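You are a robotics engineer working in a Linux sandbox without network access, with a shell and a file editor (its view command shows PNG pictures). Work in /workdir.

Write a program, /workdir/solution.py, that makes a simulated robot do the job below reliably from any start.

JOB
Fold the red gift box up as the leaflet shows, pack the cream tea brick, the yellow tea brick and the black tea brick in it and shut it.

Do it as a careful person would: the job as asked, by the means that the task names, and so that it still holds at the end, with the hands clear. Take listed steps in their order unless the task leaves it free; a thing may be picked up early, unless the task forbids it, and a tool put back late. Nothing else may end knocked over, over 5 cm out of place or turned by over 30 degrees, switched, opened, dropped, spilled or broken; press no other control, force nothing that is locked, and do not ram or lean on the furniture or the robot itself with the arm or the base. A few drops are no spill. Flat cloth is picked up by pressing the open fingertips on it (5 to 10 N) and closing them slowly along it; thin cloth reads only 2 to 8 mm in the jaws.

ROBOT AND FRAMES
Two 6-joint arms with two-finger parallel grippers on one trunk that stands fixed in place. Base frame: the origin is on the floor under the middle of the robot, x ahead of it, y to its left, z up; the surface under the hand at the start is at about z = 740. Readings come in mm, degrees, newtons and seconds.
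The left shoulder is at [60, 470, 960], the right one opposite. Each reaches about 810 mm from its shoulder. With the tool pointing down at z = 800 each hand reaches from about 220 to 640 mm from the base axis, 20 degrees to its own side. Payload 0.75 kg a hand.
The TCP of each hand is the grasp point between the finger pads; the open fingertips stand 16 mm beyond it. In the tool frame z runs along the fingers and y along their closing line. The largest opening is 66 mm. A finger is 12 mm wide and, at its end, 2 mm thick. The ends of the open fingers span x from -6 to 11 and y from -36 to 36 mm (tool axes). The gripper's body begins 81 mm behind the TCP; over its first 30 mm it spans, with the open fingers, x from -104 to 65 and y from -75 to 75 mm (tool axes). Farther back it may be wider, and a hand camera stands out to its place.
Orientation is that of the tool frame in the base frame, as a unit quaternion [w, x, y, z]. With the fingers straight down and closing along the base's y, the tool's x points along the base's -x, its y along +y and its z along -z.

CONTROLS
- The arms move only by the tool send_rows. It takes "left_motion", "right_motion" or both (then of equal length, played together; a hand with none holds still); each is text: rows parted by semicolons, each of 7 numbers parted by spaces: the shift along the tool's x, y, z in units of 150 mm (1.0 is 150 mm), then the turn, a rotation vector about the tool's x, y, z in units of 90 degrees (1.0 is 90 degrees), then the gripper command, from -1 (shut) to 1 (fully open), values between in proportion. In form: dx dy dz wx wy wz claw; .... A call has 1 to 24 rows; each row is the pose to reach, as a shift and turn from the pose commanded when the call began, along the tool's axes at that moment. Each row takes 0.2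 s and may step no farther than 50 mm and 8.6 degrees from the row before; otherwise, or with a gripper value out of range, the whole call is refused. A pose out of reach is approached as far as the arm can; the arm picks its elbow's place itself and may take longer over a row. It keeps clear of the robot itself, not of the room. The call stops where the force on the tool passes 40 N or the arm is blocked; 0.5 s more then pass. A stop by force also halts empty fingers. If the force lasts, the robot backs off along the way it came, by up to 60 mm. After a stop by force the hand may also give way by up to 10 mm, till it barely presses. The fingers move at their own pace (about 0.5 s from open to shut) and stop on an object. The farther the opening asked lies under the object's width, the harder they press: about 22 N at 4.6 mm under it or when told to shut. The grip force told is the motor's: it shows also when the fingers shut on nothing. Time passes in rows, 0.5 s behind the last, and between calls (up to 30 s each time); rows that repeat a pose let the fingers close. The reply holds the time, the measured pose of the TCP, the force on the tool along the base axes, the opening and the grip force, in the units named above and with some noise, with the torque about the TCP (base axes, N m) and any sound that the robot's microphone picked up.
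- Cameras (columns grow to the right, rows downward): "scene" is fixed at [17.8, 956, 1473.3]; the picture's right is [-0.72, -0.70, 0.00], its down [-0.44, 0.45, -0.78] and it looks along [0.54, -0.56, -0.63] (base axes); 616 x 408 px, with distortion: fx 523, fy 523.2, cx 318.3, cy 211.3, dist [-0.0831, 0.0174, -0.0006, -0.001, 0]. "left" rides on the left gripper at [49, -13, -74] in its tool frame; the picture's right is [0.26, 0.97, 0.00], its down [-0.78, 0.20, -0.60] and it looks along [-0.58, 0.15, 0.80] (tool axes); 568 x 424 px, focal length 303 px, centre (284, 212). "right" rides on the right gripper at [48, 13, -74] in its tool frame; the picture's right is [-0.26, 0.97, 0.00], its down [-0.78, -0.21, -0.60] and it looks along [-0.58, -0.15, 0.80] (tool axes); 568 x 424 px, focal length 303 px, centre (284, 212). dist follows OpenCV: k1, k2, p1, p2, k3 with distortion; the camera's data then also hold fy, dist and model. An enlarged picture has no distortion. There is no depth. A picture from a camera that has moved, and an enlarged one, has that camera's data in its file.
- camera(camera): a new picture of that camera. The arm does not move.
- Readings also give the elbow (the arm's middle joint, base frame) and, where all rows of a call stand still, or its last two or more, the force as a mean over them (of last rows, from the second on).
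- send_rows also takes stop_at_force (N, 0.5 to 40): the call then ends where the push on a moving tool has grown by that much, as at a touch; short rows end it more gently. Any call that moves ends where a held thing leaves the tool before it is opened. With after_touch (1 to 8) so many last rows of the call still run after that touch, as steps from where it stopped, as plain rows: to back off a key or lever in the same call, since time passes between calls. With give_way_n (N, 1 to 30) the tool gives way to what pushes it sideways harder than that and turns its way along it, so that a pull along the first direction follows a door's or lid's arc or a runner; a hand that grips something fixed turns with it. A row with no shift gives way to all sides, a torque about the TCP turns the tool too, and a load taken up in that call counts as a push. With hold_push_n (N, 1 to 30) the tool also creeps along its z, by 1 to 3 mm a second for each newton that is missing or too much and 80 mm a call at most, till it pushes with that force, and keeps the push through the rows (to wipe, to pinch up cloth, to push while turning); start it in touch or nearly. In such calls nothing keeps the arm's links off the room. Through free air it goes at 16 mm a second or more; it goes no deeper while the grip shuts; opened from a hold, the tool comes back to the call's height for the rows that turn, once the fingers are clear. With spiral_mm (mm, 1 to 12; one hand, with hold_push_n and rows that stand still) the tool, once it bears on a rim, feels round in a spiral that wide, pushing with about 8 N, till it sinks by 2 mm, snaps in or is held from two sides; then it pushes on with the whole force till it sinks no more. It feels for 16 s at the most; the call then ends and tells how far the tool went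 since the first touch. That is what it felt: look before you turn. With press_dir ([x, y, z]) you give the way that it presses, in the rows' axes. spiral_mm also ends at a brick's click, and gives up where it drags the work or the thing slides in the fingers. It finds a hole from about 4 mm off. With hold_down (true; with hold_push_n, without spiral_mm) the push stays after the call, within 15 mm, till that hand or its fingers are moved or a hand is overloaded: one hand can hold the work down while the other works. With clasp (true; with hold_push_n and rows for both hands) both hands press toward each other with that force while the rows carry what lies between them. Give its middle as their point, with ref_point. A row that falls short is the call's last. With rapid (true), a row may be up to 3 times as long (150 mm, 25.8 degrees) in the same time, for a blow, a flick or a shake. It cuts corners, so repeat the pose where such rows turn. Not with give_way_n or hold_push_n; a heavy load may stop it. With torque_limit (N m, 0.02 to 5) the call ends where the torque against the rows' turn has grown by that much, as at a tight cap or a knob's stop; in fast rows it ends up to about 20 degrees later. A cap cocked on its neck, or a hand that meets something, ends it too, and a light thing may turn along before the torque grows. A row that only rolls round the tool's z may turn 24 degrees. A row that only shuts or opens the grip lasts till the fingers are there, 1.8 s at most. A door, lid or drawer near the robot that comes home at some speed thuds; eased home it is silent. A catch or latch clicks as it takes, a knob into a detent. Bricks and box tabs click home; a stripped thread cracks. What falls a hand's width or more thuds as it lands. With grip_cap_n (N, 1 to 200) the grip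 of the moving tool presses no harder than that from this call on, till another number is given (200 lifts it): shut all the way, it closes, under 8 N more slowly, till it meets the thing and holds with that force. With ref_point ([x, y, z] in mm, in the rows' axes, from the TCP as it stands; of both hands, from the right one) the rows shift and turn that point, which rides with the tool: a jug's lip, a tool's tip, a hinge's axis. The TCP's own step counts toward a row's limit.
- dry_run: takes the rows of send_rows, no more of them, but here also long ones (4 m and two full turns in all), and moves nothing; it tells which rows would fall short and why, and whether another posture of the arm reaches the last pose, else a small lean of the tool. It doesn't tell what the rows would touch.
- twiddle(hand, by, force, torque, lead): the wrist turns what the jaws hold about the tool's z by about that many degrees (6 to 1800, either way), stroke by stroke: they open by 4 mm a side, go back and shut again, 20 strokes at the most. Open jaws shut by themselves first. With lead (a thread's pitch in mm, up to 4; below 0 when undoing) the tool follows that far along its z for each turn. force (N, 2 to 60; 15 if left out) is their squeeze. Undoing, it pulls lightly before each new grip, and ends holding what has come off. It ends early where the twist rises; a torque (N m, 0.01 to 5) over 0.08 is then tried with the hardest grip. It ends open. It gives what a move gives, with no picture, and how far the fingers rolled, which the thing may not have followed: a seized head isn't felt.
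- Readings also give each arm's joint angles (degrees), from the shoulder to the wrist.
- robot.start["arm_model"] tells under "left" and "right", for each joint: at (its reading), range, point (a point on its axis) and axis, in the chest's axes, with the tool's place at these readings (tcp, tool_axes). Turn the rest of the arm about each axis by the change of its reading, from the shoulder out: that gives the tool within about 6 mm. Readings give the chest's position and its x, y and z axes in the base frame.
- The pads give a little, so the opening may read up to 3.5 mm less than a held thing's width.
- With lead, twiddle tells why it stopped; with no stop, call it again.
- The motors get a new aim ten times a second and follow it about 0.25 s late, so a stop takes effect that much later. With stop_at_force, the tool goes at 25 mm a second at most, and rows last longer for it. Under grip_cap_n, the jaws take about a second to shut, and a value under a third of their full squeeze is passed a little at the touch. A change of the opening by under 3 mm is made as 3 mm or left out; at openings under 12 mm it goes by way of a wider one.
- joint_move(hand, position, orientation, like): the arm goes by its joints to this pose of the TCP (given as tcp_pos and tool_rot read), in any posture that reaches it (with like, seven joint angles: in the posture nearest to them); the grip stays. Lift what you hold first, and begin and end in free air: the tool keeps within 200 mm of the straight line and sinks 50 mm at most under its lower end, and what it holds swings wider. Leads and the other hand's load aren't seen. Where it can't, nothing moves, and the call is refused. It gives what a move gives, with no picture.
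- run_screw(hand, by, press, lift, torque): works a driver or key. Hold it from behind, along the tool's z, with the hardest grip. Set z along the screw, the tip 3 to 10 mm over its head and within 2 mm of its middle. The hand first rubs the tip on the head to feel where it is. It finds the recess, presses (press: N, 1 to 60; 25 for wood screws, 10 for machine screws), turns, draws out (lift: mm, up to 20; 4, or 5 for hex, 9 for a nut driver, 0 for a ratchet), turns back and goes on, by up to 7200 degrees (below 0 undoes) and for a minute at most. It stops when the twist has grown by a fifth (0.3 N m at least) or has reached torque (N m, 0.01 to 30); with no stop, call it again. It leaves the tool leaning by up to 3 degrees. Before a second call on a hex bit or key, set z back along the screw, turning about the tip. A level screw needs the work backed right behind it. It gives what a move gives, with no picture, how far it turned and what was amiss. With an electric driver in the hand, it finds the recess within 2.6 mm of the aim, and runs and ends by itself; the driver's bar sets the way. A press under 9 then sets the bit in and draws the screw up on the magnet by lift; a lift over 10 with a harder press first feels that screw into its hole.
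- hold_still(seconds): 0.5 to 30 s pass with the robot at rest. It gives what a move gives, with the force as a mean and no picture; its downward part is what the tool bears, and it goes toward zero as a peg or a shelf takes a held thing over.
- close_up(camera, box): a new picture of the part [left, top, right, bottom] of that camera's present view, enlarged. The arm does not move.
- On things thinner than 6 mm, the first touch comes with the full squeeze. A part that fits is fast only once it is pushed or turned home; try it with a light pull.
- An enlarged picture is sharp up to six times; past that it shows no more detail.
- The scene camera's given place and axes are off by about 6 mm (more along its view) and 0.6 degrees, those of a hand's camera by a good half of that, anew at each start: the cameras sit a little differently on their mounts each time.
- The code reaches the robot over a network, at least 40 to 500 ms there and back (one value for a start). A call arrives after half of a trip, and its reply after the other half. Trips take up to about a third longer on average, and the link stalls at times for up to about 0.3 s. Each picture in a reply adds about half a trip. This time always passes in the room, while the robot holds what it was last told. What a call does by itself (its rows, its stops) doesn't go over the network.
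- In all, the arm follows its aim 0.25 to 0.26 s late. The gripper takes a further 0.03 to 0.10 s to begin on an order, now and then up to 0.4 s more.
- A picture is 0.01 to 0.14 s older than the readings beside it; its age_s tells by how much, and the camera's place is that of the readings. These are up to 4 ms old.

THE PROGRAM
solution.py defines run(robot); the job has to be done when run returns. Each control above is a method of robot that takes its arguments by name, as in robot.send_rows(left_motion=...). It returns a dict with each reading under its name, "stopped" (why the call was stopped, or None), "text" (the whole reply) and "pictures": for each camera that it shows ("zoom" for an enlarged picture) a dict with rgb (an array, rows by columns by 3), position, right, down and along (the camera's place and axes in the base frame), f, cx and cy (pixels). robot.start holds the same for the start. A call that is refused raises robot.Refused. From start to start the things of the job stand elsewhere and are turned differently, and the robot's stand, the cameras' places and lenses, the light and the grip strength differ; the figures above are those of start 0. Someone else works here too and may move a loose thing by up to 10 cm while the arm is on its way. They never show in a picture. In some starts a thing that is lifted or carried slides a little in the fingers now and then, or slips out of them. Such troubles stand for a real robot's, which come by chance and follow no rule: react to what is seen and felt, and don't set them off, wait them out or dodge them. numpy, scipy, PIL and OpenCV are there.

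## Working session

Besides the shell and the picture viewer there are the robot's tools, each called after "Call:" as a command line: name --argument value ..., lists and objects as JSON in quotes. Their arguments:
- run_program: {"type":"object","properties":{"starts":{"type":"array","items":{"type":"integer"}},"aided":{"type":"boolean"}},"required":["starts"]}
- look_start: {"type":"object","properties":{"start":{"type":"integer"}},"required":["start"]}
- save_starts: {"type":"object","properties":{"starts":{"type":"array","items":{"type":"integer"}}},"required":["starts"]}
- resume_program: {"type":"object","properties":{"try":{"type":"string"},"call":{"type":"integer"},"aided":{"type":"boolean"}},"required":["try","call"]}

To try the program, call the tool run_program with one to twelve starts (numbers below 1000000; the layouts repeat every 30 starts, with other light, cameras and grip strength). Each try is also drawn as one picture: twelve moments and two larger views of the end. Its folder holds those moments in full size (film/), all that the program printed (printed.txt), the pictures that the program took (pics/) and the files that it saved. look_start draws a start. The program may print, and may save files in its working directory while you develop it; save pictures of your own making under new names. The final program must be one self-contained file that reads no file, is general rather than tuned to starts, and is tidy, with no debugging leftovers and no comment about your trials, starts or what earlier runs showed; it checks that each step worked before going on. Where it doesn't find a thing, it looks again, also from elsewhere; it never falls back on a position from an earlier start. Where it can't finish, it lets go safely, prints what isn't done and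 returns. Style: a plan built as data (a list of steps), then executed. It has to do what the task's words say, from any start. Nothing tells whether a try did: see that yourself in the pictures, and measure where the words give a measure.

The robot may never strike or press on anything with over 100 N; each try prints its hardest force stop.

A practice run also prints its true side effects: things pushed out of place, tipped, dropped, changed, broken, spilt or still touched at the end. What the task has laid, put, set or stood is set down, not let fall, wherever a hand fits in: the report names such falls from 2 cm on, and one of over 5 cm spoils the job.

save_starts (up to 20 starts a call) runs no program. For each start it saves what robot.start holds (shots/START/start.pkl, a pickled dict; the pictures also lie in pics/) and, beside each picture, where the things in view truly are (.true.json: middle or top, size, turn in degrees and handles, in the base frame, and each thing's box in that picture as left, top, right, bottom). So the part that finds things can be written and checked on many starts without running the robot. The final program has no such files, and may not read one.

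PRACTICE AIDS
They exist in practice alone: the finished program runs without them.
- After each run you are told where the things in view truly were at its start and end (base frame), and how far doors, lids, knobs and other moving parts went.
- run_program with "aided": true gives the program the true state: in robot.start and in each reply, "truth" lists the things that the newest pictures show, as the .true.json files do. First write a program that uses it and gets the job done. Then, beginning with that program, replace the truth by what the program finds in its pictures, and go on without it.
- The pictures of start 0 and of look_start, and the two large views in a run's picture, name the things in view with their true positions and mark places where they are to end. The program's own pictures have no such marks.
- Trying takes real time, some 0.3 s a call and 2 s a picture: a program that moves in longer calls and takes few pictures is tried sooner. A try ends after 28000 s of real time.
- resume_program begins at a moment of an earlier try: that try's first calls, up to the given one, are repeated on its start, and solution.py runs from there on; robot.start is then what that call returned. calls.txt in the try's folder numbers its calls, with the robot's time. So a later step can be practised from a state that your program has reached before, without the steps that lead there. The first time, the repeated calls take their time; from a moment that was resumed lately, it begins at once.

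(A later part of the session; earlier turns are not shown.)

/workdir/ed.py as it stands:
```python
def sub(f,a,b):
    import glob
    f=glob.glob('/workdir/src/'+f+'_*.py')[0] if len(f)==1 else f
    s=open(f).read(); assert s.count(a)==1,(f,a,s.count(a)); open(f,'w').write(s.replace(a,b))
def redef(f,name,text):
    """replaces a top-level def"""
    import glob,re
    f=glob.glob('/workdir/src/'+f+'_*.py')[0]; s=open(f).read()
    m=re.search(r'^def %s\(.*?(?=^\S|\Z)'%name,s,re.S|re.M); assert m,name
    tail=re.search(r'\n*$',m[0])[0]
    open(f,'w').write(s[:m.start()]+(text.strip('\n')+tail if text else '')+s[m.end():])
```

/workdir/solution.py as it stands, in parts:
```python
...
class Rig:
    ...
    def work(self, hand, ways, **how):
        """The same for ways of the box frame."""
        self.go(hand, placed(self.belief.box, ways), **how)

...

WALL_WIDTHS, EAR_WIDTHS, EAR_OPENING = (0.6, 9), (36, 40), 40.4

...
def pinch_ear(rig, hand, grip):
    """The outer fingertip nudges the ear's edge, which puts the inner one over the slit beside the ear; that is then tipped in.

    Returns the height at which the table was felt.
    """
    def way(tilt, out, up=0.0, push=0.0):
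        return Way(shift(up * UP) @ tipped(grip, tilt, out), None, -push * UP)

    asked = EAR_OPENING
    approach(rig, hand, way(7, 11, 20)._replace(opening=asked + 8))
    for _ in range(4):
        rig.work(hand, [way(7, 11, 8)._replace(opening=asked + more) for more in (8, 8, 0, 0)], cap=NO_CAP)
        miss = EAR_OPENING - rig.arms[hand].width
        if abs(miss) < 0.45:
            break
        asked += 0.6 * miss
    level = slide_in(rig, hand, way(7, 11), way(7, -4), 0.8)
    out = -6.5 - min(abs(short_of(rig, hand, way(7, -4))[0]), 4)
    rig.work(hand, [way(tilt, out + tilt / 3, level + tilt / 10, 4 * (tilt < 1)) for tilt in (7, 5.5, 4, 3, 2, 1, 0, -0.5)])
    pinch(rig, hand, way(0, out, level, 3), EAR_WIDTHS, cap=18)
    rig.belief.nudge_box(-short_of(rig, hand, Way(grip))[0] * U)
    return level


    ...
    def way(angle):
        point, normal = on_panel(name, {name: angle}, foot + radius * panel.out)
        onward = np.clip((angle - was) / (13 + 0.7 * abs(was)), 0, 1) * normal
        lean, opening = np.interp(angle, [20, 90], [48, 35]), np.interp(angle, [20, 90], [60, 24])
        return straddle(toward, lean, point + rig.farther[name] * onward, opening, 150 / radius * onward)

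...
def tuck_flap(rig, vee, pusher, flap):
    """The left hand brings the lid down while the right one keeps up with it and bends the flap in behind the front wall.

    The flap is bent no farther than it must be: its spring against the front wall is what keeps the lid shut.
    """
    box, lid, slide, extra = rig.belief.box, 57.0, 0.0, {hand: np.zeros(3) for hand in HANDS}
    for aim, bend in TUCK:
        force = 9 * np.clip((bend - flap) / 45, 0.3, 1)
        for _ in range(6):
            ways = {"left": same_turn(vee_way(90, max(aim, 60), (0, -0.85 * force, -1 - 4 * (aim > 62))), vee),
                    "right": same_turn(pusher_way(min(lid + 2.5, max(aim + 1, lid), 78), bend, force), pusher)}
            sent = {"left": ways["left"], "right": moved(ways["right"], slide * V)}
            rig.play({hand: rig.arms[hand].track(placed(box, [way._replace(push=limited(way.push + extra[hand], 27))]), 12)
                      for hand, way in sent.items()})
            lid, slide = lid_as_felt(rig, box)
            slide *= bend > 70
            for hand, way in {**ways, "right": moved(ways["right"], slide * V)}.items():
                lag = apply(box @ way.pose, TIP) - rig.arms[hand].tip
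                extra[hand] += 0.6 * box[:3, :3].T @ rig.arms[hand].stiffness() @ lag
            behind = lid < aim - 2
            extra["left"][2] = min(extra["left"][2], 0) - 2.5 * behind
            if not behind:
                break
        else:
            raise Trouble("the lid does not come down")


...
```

Call:
run_program --starts '[75,72,84,45]' --aided true

```text
start 75: the program ran to its end; ended at 347 s after 221 calls; force stops 0; side effects: none; picture: runs/125_start75/film.png
truly, at the start (base frame, mm): red gift box middle [490.0, 232.0, 741.0], turned 3.0 degrees; tea brick middle [452.0, -171.0, 749.0], turned 63.0 degrees; red gift box inside top [490.0, 233.0, 743.0], turned 3.0 degrees; tea brick middle [274.0, 18.0, 749.0], turned -127.0 degrees; tea brick middle [379.0, -55.0, 749.0], turned 67.0 degrees; red gift box left side middle [366.0, 226.0, 741.0], turned to 0.0 degrees (shut 90.0, open 0.0); red gift box left back ear middle [362.0, 309.0, 741.0], turned to 0.0 degrees (shut 90.0, open 0.0); red gift box left front ear middle [370.0, 139.0, 741.0], turned to -0.0 degrees (shut 90.0, open 0.0); red gift box back wall middle [486.0, 316.0, 741.0], turned to -0.0 degrees (shut 90.0, open 0.0); red gift box front wall middle [494.0, 147.0, 741.0], turned to -0.0 degrees (shut 90.0, open 0.0); red gift box left lid wing middle [369.0, 392.0, 741.0], turned to 0.0 degrees (shut 90.0, open 0.0); red gift box wall top middle [495.0, 122.0, 741.0], turned to -0.0 degrees (shut 90.0, open 0.0); red gift box inner wall middle [496.0, 96.0, 741.0], turned to -0.0 degrees (shut 90.0, open 0.0); red gift box lid middle [482.0, 395.0, 741.0], turned to -0.0 degrees (shut 90.0, open 0.0); red gift box right side middle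 [614.0, 237.0, 741.0], turned to 0.0 degrees (shut 90.0, open 0.0); red gift box right back ear middle [610.0, 321.0, 741.0], turned to 0.0 degrees (shut 90.0, open 0.0)
truly, at the end (base frame, mm): red gift box middle [356.0, 1.0, 742.0], turned -90.0 degrees; tea brick middle [490.0, -280.0, 749.0], turned 0.0 degrees; red gift box inside top [357.0, 1.0, 743.0], turned -90.0 degrees; tea brick middle [331.0, -279.0, 749.0], turned 180.0 degrees; tea brick middle [411.0, -284.0, 749.0], turned 0.0 degrees; red gift box right front ear middle [269.0, -122.0, 746.0], turned to 0.1 degrees (shut 90.0, open 0.0); red gift box right side middle [356.0, -122.0, 746.0], turned to 10.6 degrees (shut 90.0, open 0.0); red gift box right back ear middle [439.0, -122.0, 745.0], turned to -0.4 degrees (shut 90.0, open 0.0); red gift box front wall middle [271.0, 1.0, 742.0], turned to -0.0 degrees (shut 90.0, open 0.0); red gift box wall top middle [245.0, 1.0, 742.0], turned to 0.0 degrees (shut 90.0, open 0.0); red gift box inner wall middle [220.0, 1.0, 742.0], turned to 0.0 degrees (shut 90.0, open 0.0); red gift box back wall middle [440.0, 1.0, 741.0], turned to 0.0 degrees (shut 90.0, open 0.0); red gift box right lid wing middle [522.0, -112.0, 742.0], turned to 0.0 degrees (shut 90.0, open 0.0); red gift box left side middle [356.0, 125.0, 746.0], turned to 10.4 degrees (shut 90.0, open 0.0); red gift box left front ear middle [269.0, 125.0, 746.0], turned to 0.0 degrees (shut 90.0, open 0.0); red gift box left back ear middle [439.0, 125.0, 745.0], turned to -0.3 degrees (shut 90.0, open 0.0)
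truly, parts that move: red gift box left side turns from 90 (shut) to 0 (open) degrees: 0 at the start, -1.5 to 10.9 on the way, 10.4 at the end; red gift box left back ear turns from 90 (shut) to 0 (open) degrees: 0 at the start, -1.2 to 0.4 on the way, -0.3 at the end; red gift box left front ear turns from 90 (shut) to 0 (open) degrees: -0 at the start, -0 to -0 on the way, 0 at the end; red gift box back wall turns from 90 (shut) to 0 (open) degrees: -0 at the start, -0.2 to -0 on the way, 0 at the end; red gift box front wall turns from 90 (shut) to 0 (open) degrees: -0 at the start, -0 to -0 on the way, -0 at the end; red gift box left lid wing turns from 90 (shut) to 0 (open) degrees: 0 at the start, 0 to 0.1 on the way, 0.1 at the end; red gift box wall top turns from 90 (shut) to 0 (open) degrees: -0 at the start, -0 to -0 on the way, 0 at the end; red gift box inner wall turns from 90 (shut) to 0 (open) degrees: -0 at the start, -0 to -0 on the way, 0 at the end

start 72: the program ran to its end; ended at 480 s after 333 calls; force stops 0; side effects: none; picture: runs/125_start72/film.png
truly, at the start (base frame, mm): red gift box middle [406.0, 112.0, 741.0], turned 31.0 degrees; tea brick middle [551.0, -61.0, 749.0], turned 58.0 degrees; red gift box inside top [405.0, 113.0, 743.0], turned 31.0 degrees; tea brick middle [279.0, -153.0, 749.0], turned 10.0 degrees; tea brick middle [368.0, -188.0, 749.0], turned 105.0 degrees; red gift box left front ear middle [343.0, -26.0, 741.0], turned to -0.0 degrees (shut 90.0, open 0.0); red gift box left side middle [299.0, 49.0, 741.0], turned to 0.0 degrees (shut 90.0, open 0.0); red gift box left back ear middle [257.0, 121.0, 741.0], turned to 0.0 degrees (shut 90.0, open 0.0); red gift box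 back wall middle [363.0, 185.0, 741.0], turned to -0.0 degrees (shut 90.0, open 0.0); red gift box inner wall middle [475.0, -5.0, 741.0], turned to -0.0 degrees (shut 90.0, open 0.0); red gift box front wall middle [449.0, 39.0, 741.0], turned to -0.0 degrees (shut 90.0, open 0.0); red gift box wall top middle [462.0, 17.0, 741.0], turned to -0.0 degrees (shut 90.0, open 0.0); red gift box left lid wing middle [224.0, 197.0, 741.0], turned to 0.0 degrees (shut 90.0, open 0.0); red gift box lid middle [323.0, 253.0, 741.0], turned to -0.0 degrees (shut 90.0, open 0.0); red gift box right side middle [513.0, 175.0, 741.0], turned to 0.0 degrees (shut 90.0, open 0.0); red gift box right back ear middle [470.0, 247.0, 741.0], turned to 0.0 degrees (shut 90.0, open 0.0)
truly, at the end (base frame, mm): red gift box middle [361.0, 4.0, 742.0], turned -89.0 degrees; tea brick middle [494.0, -273.0, 749.0], turned 1.0 degrees; red gift box inside top [362.0, 4.0, 743.0], turned -89.0 degrees; tea brick middle [416.0, -272.0, 749.0], turned 1.0 degrees; tea brick middle [337.0, -267.0, 749.0], turned -179.0 degrees; red gift box right front ear middle [276.0, -121.0, 746.0], turned to 0.1 degrees (shut 90.0, open 0.0); red gift box right side middle [363.0, -120.0, 746.0], turned to 10.7 degrees (shut 90.0, open 0.0); red gift box right back ear middle [446.0, -118.0, 746.0], turned to 0.4 degrees (shut 90.0, open 0.0); red gift box front wall middle [276.0, 2.0, 742.0], turned to -0.0 degrees (shut 90.0, open 0.0); red gift box wall top middle [250.0, 2.0, 742.0], turned to -0.0 degrees (shut 90.0, open 0.0); red gift box inner wall middle [225.0, 1.0, 742.0], turned to 0.0 degrees (shut 90.0, open 0.0); red gift box back wall middle [445.0, 5.0, 742.0], turned to -0.0 degrees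 (shut 90.0, open 0.0); red gift box right lid wing middle [528.0, -107.0, 742.0], turned to 0.0 degrees (shut 90.0, open 0.0); red gift box left side middle [358.0, 128.0, 746.0], turned to 10.4 degrees (shut 90.0, open 0.0); red gift box left front ear middle [272.0, 126.0, 746.0], turned to 0.1 degrees (shut 90.0, open 0.0); leaflet middle [700.0, 476.0, 873.0], turned -91.0 degrees
truly, parts that move: red gift box left front ear turns from 90 (shut) to 0 (open) degrees: -0 at the start, -0 to 0.1 on the way, 0.1 at the end; red gift box left side turns from 90 (shut) to 0 (open) degrees: 0 at the start, -0.5 to 10.7 on the way, 10.4 at the end; red gift box left back ear turns from 90 (shut) to 0 (open) degrees: 0 at the start, -1.1 to 1.3 on the way, -0.6 at the end; red gift box back wall turns from 90 (shut) to 0 (open) degrees: -0 at the start, -0.2 to -0 on the way, -0 at the end; red gift box inner wall turns from 90 (shut) to 0 (open) degrees: -0 at the start, -0 to -0 on the way, 0 at the end; red gift box front wall turns from 90 (shut) to 0 (open) degrees: -0 at the start, -0 to -0 on the way, -0 at the end; red gift box wall top turns from 90 (shut) to 0 (open) degrees: -0 at the start, -0 to -0 on the way, -0 at the end; red gift box left lid wing turns from 90 (shut) to 0 (open) degrees: 0 at the start, 0 to 0 on the way, 0 at the end
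calibrate the arms at the work place: the left hand does not hold what it should (opening 18 mm)

start 84: the program ran to its end; ended at 444 s after 318 calls; force stops 0; side effects: none; picture: runs/125_start84/film.png
truly, at the start (base frame, mm): red gift box middle [286.0, 60.0, 741.0], turned 11.0 degrees; tea brick middle [237.0, -207.0, 749.0], turned 102.0 degrees; red gift box inside top [285.0, 62.0, 743.0], turned 11.0 degrees; tea brick middle [277.0, -349.0, 749.0], turned -170.0 degrees; tea brick middle [522.0, -161.0, 749.0], turned 47.0 degrees; red gift box front wall middle [302.0, -22.0, 741.0], turned to -0.0 degrees (shut 90.0, open 0.0); red gift box wall top middle [307.0, -48.0, 741.0], turned to -0.0 degrees (shut 90.0, open 0.0); red gift box inner wall middle [312.0, -73.0, 741.0], turned to -0.0 degrees (shut 90.0, open 0.0); red gift box back wall middle [269.0, 143.0, 741.0], turned to -0.0 degrees (shut 90.0, open 0.0); red gift box left side middle [164.0, 36.0, 741.0], turned to 0.0 degrees (shut 90.0, open 0.0); red gift box right side middle [407.0, 85.0, 741.0], turned to 0.0 degrees (shut 90.0, open 0.0); red gift box left front ear middle [181.0, -49.0, 741.0], turned to -0.0 degrees (shut 90.0, open 0.0); red gift box right front ear middle [424.0, -1.0, 741.0], turned to -0.0 degrees (shut 90.0, open 0.0); red gift box right back ear middle [391.0, 167.0, 741.0], turned to 0.0 degrees (shut 90.0, open 0.0); red gift box lid middle [254.0, 221.0, 741.0], turned to -0.0 degrees (shut 90.0, open 0.0); red gift box right lid wing middle [365.0, 245.0, 741.0], turned to 0.0 degrees (shut 90.0, open 0.0)
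truly, at the end (base frame, mm): red gift box middle [367.0, 7.0, 742.0], turned -90.0 degrees; red gift box inside top [369.0, 7.0, 743.0], turned -90.0 degrees; tea brick middle [500.0, -276.0, 749.0], turned -179.0 degrees; tea brick middle [422.0, -277.0, 749.0], turned 2.0 degrees; red gift box right front ear middle [282.0, -117.0, 746.0], turned to 0.1 degrees (shut 90.0, open 0.0); red gift box right side middle [368.0, -117.0, 746.0], turned to 10.4 degrees (shut 90.0, open 0.0); leaflet middle [636.0, 344.0, 873.0], turned -79.0 degrees; red gift box right back ear middle [452.0, -116.0, 745.0], turned to -0.3 degrees (shut 90.0, open 0.0); red gift box front wall middle [283.0, 6.0, 742.0], turned to -0.0 degrees (shut 90.0, open 0.0); red gift box wall top middle [257.0, 6.0, 742.0], turned to 0.0 degrees (shut 90.0, open 0.0); red gift box inner wall middle [232.0, 6.0, 742.0], turned to 0.0 degrees (shut 90.0, open 0.0); red gift box back wall middle [452.0, 8.0, 742.0], turned to 0.0 degrees (shut 90.0, open 0.0); red gift box left side middle [366.0, 131.0, 746.0], turned to 10.4 degrees (shut 90.0, open 0.0); red gift box right lid wing middle [534.0, -105.0, 742.0], turned to 0.1 degrees (shut 90.0, open 0.0); red gift box left front ear middle [279.0, 130.0, 746.0], turned to 0.1 degrees (shut 90.0, open 0.0); red gift box left back ear middle [450.0, 131.0, 745.0], turned to -0.4 degrees (shut 90.0, open 0.0)
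truly, parts that move: red gift box front wall turns from 90 (shut) to 0 (open) degrees: -0 at the start, -0 to -0 on the way, -0 at the end; red gift box wall top turns from 90 (shut) to 0 (open) degrees: -0 at the start, -0 to -0 on the way, 0 at the end; red gift box inner wall turns from 90 (shut) to 0 (open) degrees: -0 at the start, -0 to -0 on the way, 0 at the end; red gift box back wall turns from 90 (shut) to 0 (open) degrees: -0 at the start, -0.2 to -0 on the way, 0 at the end; red gift box left side turns from 90 (shut) to 0 (open) degrees: 0 at the start, -1.9 to 10.6 on the way, 10.4 at the end; red gift box right side turns from 90 (shut) to 0 (open) degrees: 0 at the start, -0.9 to 10.6 on the way, 10.4 at the end; red gift box left front ear turns from 90 (shut) to 0 (open) degrees: -0 at the start, -0 to 0.1 on the way, 0.1 at the end; red gift box right front ear turns from 90 (shut) to 0 (open) degrees: -0 at the start, -0 to 0.1 on the way, 0.1 at the end

start 45: the program ran to its end; ended at 333 s after 222 calls; force stops 0; side effects: none; picture: runs/125_start45/film.png
truly, at the start (base frame, mm): red gift box middle [490.0, 231.0, 741.0], turned 3.0 degrees; tea brick middle [452.0, -171.0, 749.0], turned 63.0 degrees; red gift box inside top [490.0, 233.0, 743.0], turned 3.0 degrees; tea brick middle [274.0, 18.0, 749.0], turned -127.0 degrees; tea brick middle [379.0, -55.0, 749.0], turned 67.0 degrees; red gift box back wall middle [486.0, 316.0, 741.0], turned to -0.0 degrees (shut 90.0, open 0.0); red gift box left back ear middle [362.0, 309.0, 741.0], turned to 0.0 degrees (shut 90.0, open 0.0); red gift box left lid wing middle [369.0, 392.0, 741.0], turned to 0.0 degrees (shut 90.0, open 0.0); red gift box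 lid middle [482.0, 395.0, 741.0], turned to -0.0 degrees (shut 90.0, open 0.0); red gift box left side middle [366.0, 226.0, 741.0], turned to 0.0 degrees (shut 90.0, open 0.0); red gift box lid flap middle [479.0, 469.0, 741.0], turned to 0.0 degrees (shut 90.0, open 0.0); red gift box front wall middle [494.0, 147.0, 741.0], turned to -0.0 degrees (shut 90.0, open 0.0); red gift box left front ear middle [370.0, 139.0, 741.0], turned to -0.0 degrees (shut 90.0, open 0.0); red gift box right back ear middle [610.0, 321.0, 741.0], turned to 0.0 degrees (shut 90.0, open 0.0); red gift box right lid wing middle [596.0, 403.0, 741.0], turned to 0.0 degrees (shut 90.0, open 0.0); red gift box wall top middle [495.0, 121.0, 741.0], turned to -0.0 degrees (shut 90.0, open 0.0)
truly, at the end (base frame, mm): red gift box middle [358.0, -3.0, 742.0], turned -90.0 degrees; tea brick middle [492.0, -276.0, 749.0], turned 0.0 degrees; red gift box inside top [360.0, -3.0, 743.0], turned -90.0 degrees; tea brick middle [334.0, -275.0, 749.0], turned -180.0 degrees; tea brick middle [412.0, -278.0, 749.0], turned 0.0 degrees; red gift box right front ear middle [272.0, -127.0, 746.0], turned to 0.1 degrees (shut 90.0, open 0.0); red gift box right side middle [359.0, -127.0, 746.0], turned to 10.7 degrees (shut 90.0, open 0.0); red gift box right back ear middle [443.0, -126.0, 746.0], turned to -0.3 degrees (shut 90.0, open 0.0); red gift box front wall middle [274.0, -4.0, 742.0], turned to -0.0 degrees (shut 90.0, open 0.0); red gift box wall top middle [248.0, -4.0, 742.0], turned to -0.0 degrees (shut 90.0, open 0.0); red gift box inner wall middle [223.0, -4.0, 742.0], turned to -0.0 degrees (shut 90.0, open 0.0); red gift box back wall middle [443.0, -3.0, 742.0], turned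 to -0.0 degrees (shut 90.0, open 0.0); red gift box right lid wing middle [525.0, -116.0, 742.0], turned to 0.0 degrees (shut 90.0, open 0.0); red gift box left side middle [358.0, 121.0, 746.0], turned to 10.4 degrees (shut 90.0, open 0.0); red gift box left front ear middle [271.0, 120.0, 746.0], turned to 0.1 degrees (shut 90.0, open 0.0); red gift box left back ear middle [441.0, 121.0, 745.0], turned to -0.5 degrees (shut 90.0, open 0.0)
truly, parts that move: red gift box back wall turns from 90 (shut) to 0 (open) degrees: -0 at the start, -0.2 to -0 on the way, -0 at the end; red gift box left back ear turns from 90 (shut) to 0 (open) degrees: 0 at the start, -1.1 to 0 on the way, -0.5 at the end; red gift box left lid wing turns from 90 (shut) to 0 (open) degrees: 0 at the start, 0 to 0 on the way, 0 at the end; red gift box lid turns from 90 (shut) to 0 (open) degrees: -0 at the start, -0 to 0.1 on the way, 0 at the end; red gift box left side turns from 90 (shut) to 0 (open) degrees: 0 at the start, -1.6 to 10.7 on the way, 10.4 at the end; red gift box lid flap turns from 90 (shut) to 0 (open) degrees: 0 at the start, 0 to 0 on the way, 0 at the end; red gift box front wall turns from 90 (shut) to 0 (open) degrees: -0 at the start, -0 to -0 on the way, -0 at the end; red gift box left front ear turns from 90 (shut) to 0 (open) degrees: -0 at the start, -0 to 0.1 on the way, 0.1 at the end
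```

```bash
cd /workdir && cat > tmp/pe.sh <<'E'
for d in runs/$1_start*; do echo $d; grep -E "pinch_ear" $d/trace.txt | sed -E 's/send<//; s/<pinch_ear//; s/<bring//' | awk '{a[NR]=$0} /^[0-9]+ [0-9]+s pinch /{print a[NR-2]; print a[NR-1]; print $0; print ""}' | cut -c1-130; done
E
bash tmp/pe.sh 125
```

```text
runs/125_start45
109 158s slide_in l[-122 80 3] lag[2 -2 2] w40.0 F[-10 6 4 0] | x=492 z=742
110 160s pinch_ear<pull l[-120 80 0] lag[4 -2 -0] w39.4 F[-14 6 12 0] | x=494 yaw=2
111 161s pinch l[-117 78 0] lag[1 0 0] w38.5 F[10 -3 -2 16] | x=498 y=230 yaw=3

173 259s slide_in l[-122 76 5] lag[1 2 1] w40.7 F[-10 -8 4 0] | x=358 y=-4
174 261s pinch_ear<start_side l[-118 78 2] lag[2 0 -0] w40.3 F[-13 -9 8 0] | x=359 y=-7 yaw=-91
175 262s pinch l[-117 78 2] lag[1 0 0] w38.5 F[10 7 0 16] | y=-8

201 300s slide_in r[121 78 5] lag[-1 0 -0] w40.0 F[9 -8 3 0] | y=-8 yaw=-90
202 302s pinch_ear<start_side r[118 78 2] lag[-1 0 -0] w39.8 F[10 -7 8 0] | y=-5
203 303s pinch r[118 78 2] lag[0 0 -0] w38.5 F[-9 8 1 16] | x=358

runs/125_start72
132 181s slide_in l[120 79 4] lag[0 -1 -1] w40.9 F[ 8 -10 -6 0] | x=403 y=110 z=742
133 184s pinch_ear<pull l[118 78 3] lag[-1 0 -3] w41.2 F[7 -9 1 1] | x=401 y=109
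134 185s pinch l[116 77 3] lag[1 1 -3] w18.2 F[-7 8 9 1] | x=405 y=111

161 224s slide_in l[121 78 4] lag[-1 0 0] w40.3 F[9 -8 -6 0] | x=404 y=110 z=742
162 226s pinch_ear<pull l[117 79 1] lag[0 -1 -0] w40.3 F[6 -5 -1 0] | x=401 y=109
163 227s pinch l[116 78 1] lag[1 0 -0] w38.6 F[-7 7 5 16] | y=107

194 274s slide_in r[-122 78 3] lag[1 0 1] w41.2 F[-9 -11 3 0] | x=426
195 276s pinch_ear<pull r[-118 78 1] lag[2 0 -0] w40.6 F[-12 -13 10 0] | lbe=1 x=429 y=-37
196 277s pinch r[-116 80 1] lag[0 -2 -0] w38.6 F[9 9 -3 16] | x=430 y=-35

223 319s slide_in l[-122 78 3] lag[1 0 1] w40.6 F[-9 2 4 0] | x=345 y=-32
224 321s pinch_ear<pull l[-118 78 1] lag[2 0 -0] w40.3 F[-10 2 7 0] | lbe=0 x=348 y=-35
225 322s pinch l[-118 78 1] lag[1 0 0] w38.6 F[10 -3 -2 16] | 

285 410s slide_in l[-123 78 7] lag[3 0 -0] w40.6 F[-8 -8 3 1] | y=2
286 412s pinch_ear<start_side l[-117 78 3] lag[2 0 -0] w40.3 F[-10 -8 8 0] | y=-4 yaw=-90
287 413s pinch l[-116 78 2] lag[1 0 -0] w38.6 F[9 7 -3 16] | 

313 450s slide_in r[123 78 4] lag[-2 0 2] w40.9 F[12 -9 5 0] | y=-5
314 453s pinch_ear<start_side r[117 79 1] lag[-2 -1 0] w39.9 F[12 -10 10 0] | y=-1 yaw=-89
315 454s pinch r[116 79 1] lag[-1 -1 0] w38.6 F[-7 7 -3 17] | x=361 y=0

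runs/125_start75
109 164s slide_in l[-123 79 3] lag[3 -1 1] w40.0 F[-8 5 3 0] | 
110 167s pinch_ear<pull l[-118 79 1] lag[3 -1 -0] w39.4 F[-14 6 11 0] | x=493 y=231 z=742
111 168s pinch l[-115 78 1] lag[0 0 0] w38.5 F[9 -5 -5 16] | x=497

173 270s slide_in l[-122 77 6] lag[2 1 0] w40.7 F[-10 -8 3 0] | 
174 272s pinch_ear<start_side l[-118 79 3] lag[2 -1 -0] w40.1 F[-12 -9 8 0] | y=-4 yaw=-91
175 273s pinch l[-117 79 3] lag[2 -1 0] w38.3 F[11 9 -4 19] | y=-5

201 314s slide_in r[122 77 5] lag[-1 1 -0] w40.0 F[9 -8 3 0] | y=-3
202 316s pinch_ear<start_side r[118 77 1] lag[-2 1 0] w40.0 F[11 -8 7 0] | y=0 yaw=-90
203 317s pinch r[118 77 1] lag[-2 1 0] w38.5 F[-11 8 -4 14] | x=354

runs/125_start84
176 234s slide_in l[121 79 6] lag[0 -1 1] w40.0 F[10 -8 -8 0] | x=282 yaw=12
177 236s pinch_ear<pull l[118 79 3] lag[-1 -1 -0] w40.0 F[9 -7 -3 0] | x=280 y=59 z=742
178 237s pinch l[117 79 2] lag[1 -1 0] w38.5 F[-5 4 5 16] | x=278

206 280s slide_in l[-122 79 3] lag[1 -1 0] w40.0 F[-5 17 4 0] | x=439
207 282s pinch_ear<pull l[-118 79 0] lag[2 -1 -1] w39.8 F[-6 18 8 0] | x=442
208 283s pinch l[-117 79 0] lag[1 -1 -1] w38.6 F[1 -2 -2 16] | y=-34 yaw=11

270 374s slide_in l[-122 77 5] lag[1 1 1] w40.6 F[-10 -10 3 0] | y=2
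271 376s pinch_ear<start_side l[-118 78 2] lag[2 0 0] w40.4 F[-12 -9 8 0] | y=-1
272 377s pinch l[-118 78 3] lag[1 0 0] w38.5 F[10 7 0 16] | x=367 yaw=-91

298 413s slide_in r[122 76 2] lag[-2 2 0] w40.0 F[11 -8 3 0] | y=0 yaw=-90
299 415s pinch_ear<start_side r[118 76 -3] lag[-3 2 2] w39.6 F[12 -9 7 0] | y=4
300 416s pinch r[116 77 -2] lag[-1 1 2] w38.5 F[-11 7 -3 16] | y=5
```

```bash
cd /workdir && python3 - <<'E'
from ed import *
sub('i','(0.6, 9), (36, 40), 40.4','(0.6, 9), (36, 40), 40.15')
sub('i','''    for _ in range(4):
        rig.work(hand, [way(7, 11, 8)''','''    for _ in range(6):
        rig.work(hand, [way(7, 11, 8)''')
sub('i','abs(miss) < 0.45','abs(miss) < 0.6')
E
cat src/[a-k]_*.py > solution.py; awk 'length>128' solution.py; python3 -c "import ast;ast.parse(open('solution.py').read())"; mkdir -p snap/126; cp solution.py snap/126/; cp -r src snap/126/; cat tmp/inside.py
```

```text
from dev import *
# for each start of a run: the picture of the brick check (the right hand's 7th last... found by the gap pattern) and the shut box
ims=[]
for d in sorted(glob.glob('/workdir/runs/'+sys.argv[1]+'_start*')):
    fs=sorted(glob.glob(d+'/pics/*.png'),key=lambda f:int(os.path.basename(f).split('_')[0]))
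    hands=[f for f in fs if 'scene' not in f]
    rs=[f for f in fs if 'right' in f]
    for f in (rs[-7],hands[-2]):
        im=np.asarray(Image.open(f).convert('RGB')).copy()[:330,100:500]; im=np.uint8(255*np.clip(im/np.percentile(im,99.5),0,1)**.8); cv2.putText(im,d.split('_start')[1]+' '+os.path.basename(f),(4,320),0,.8,(255,255,0),2); ims.append(im)
mosaic(ims,6,scale=.6)
```

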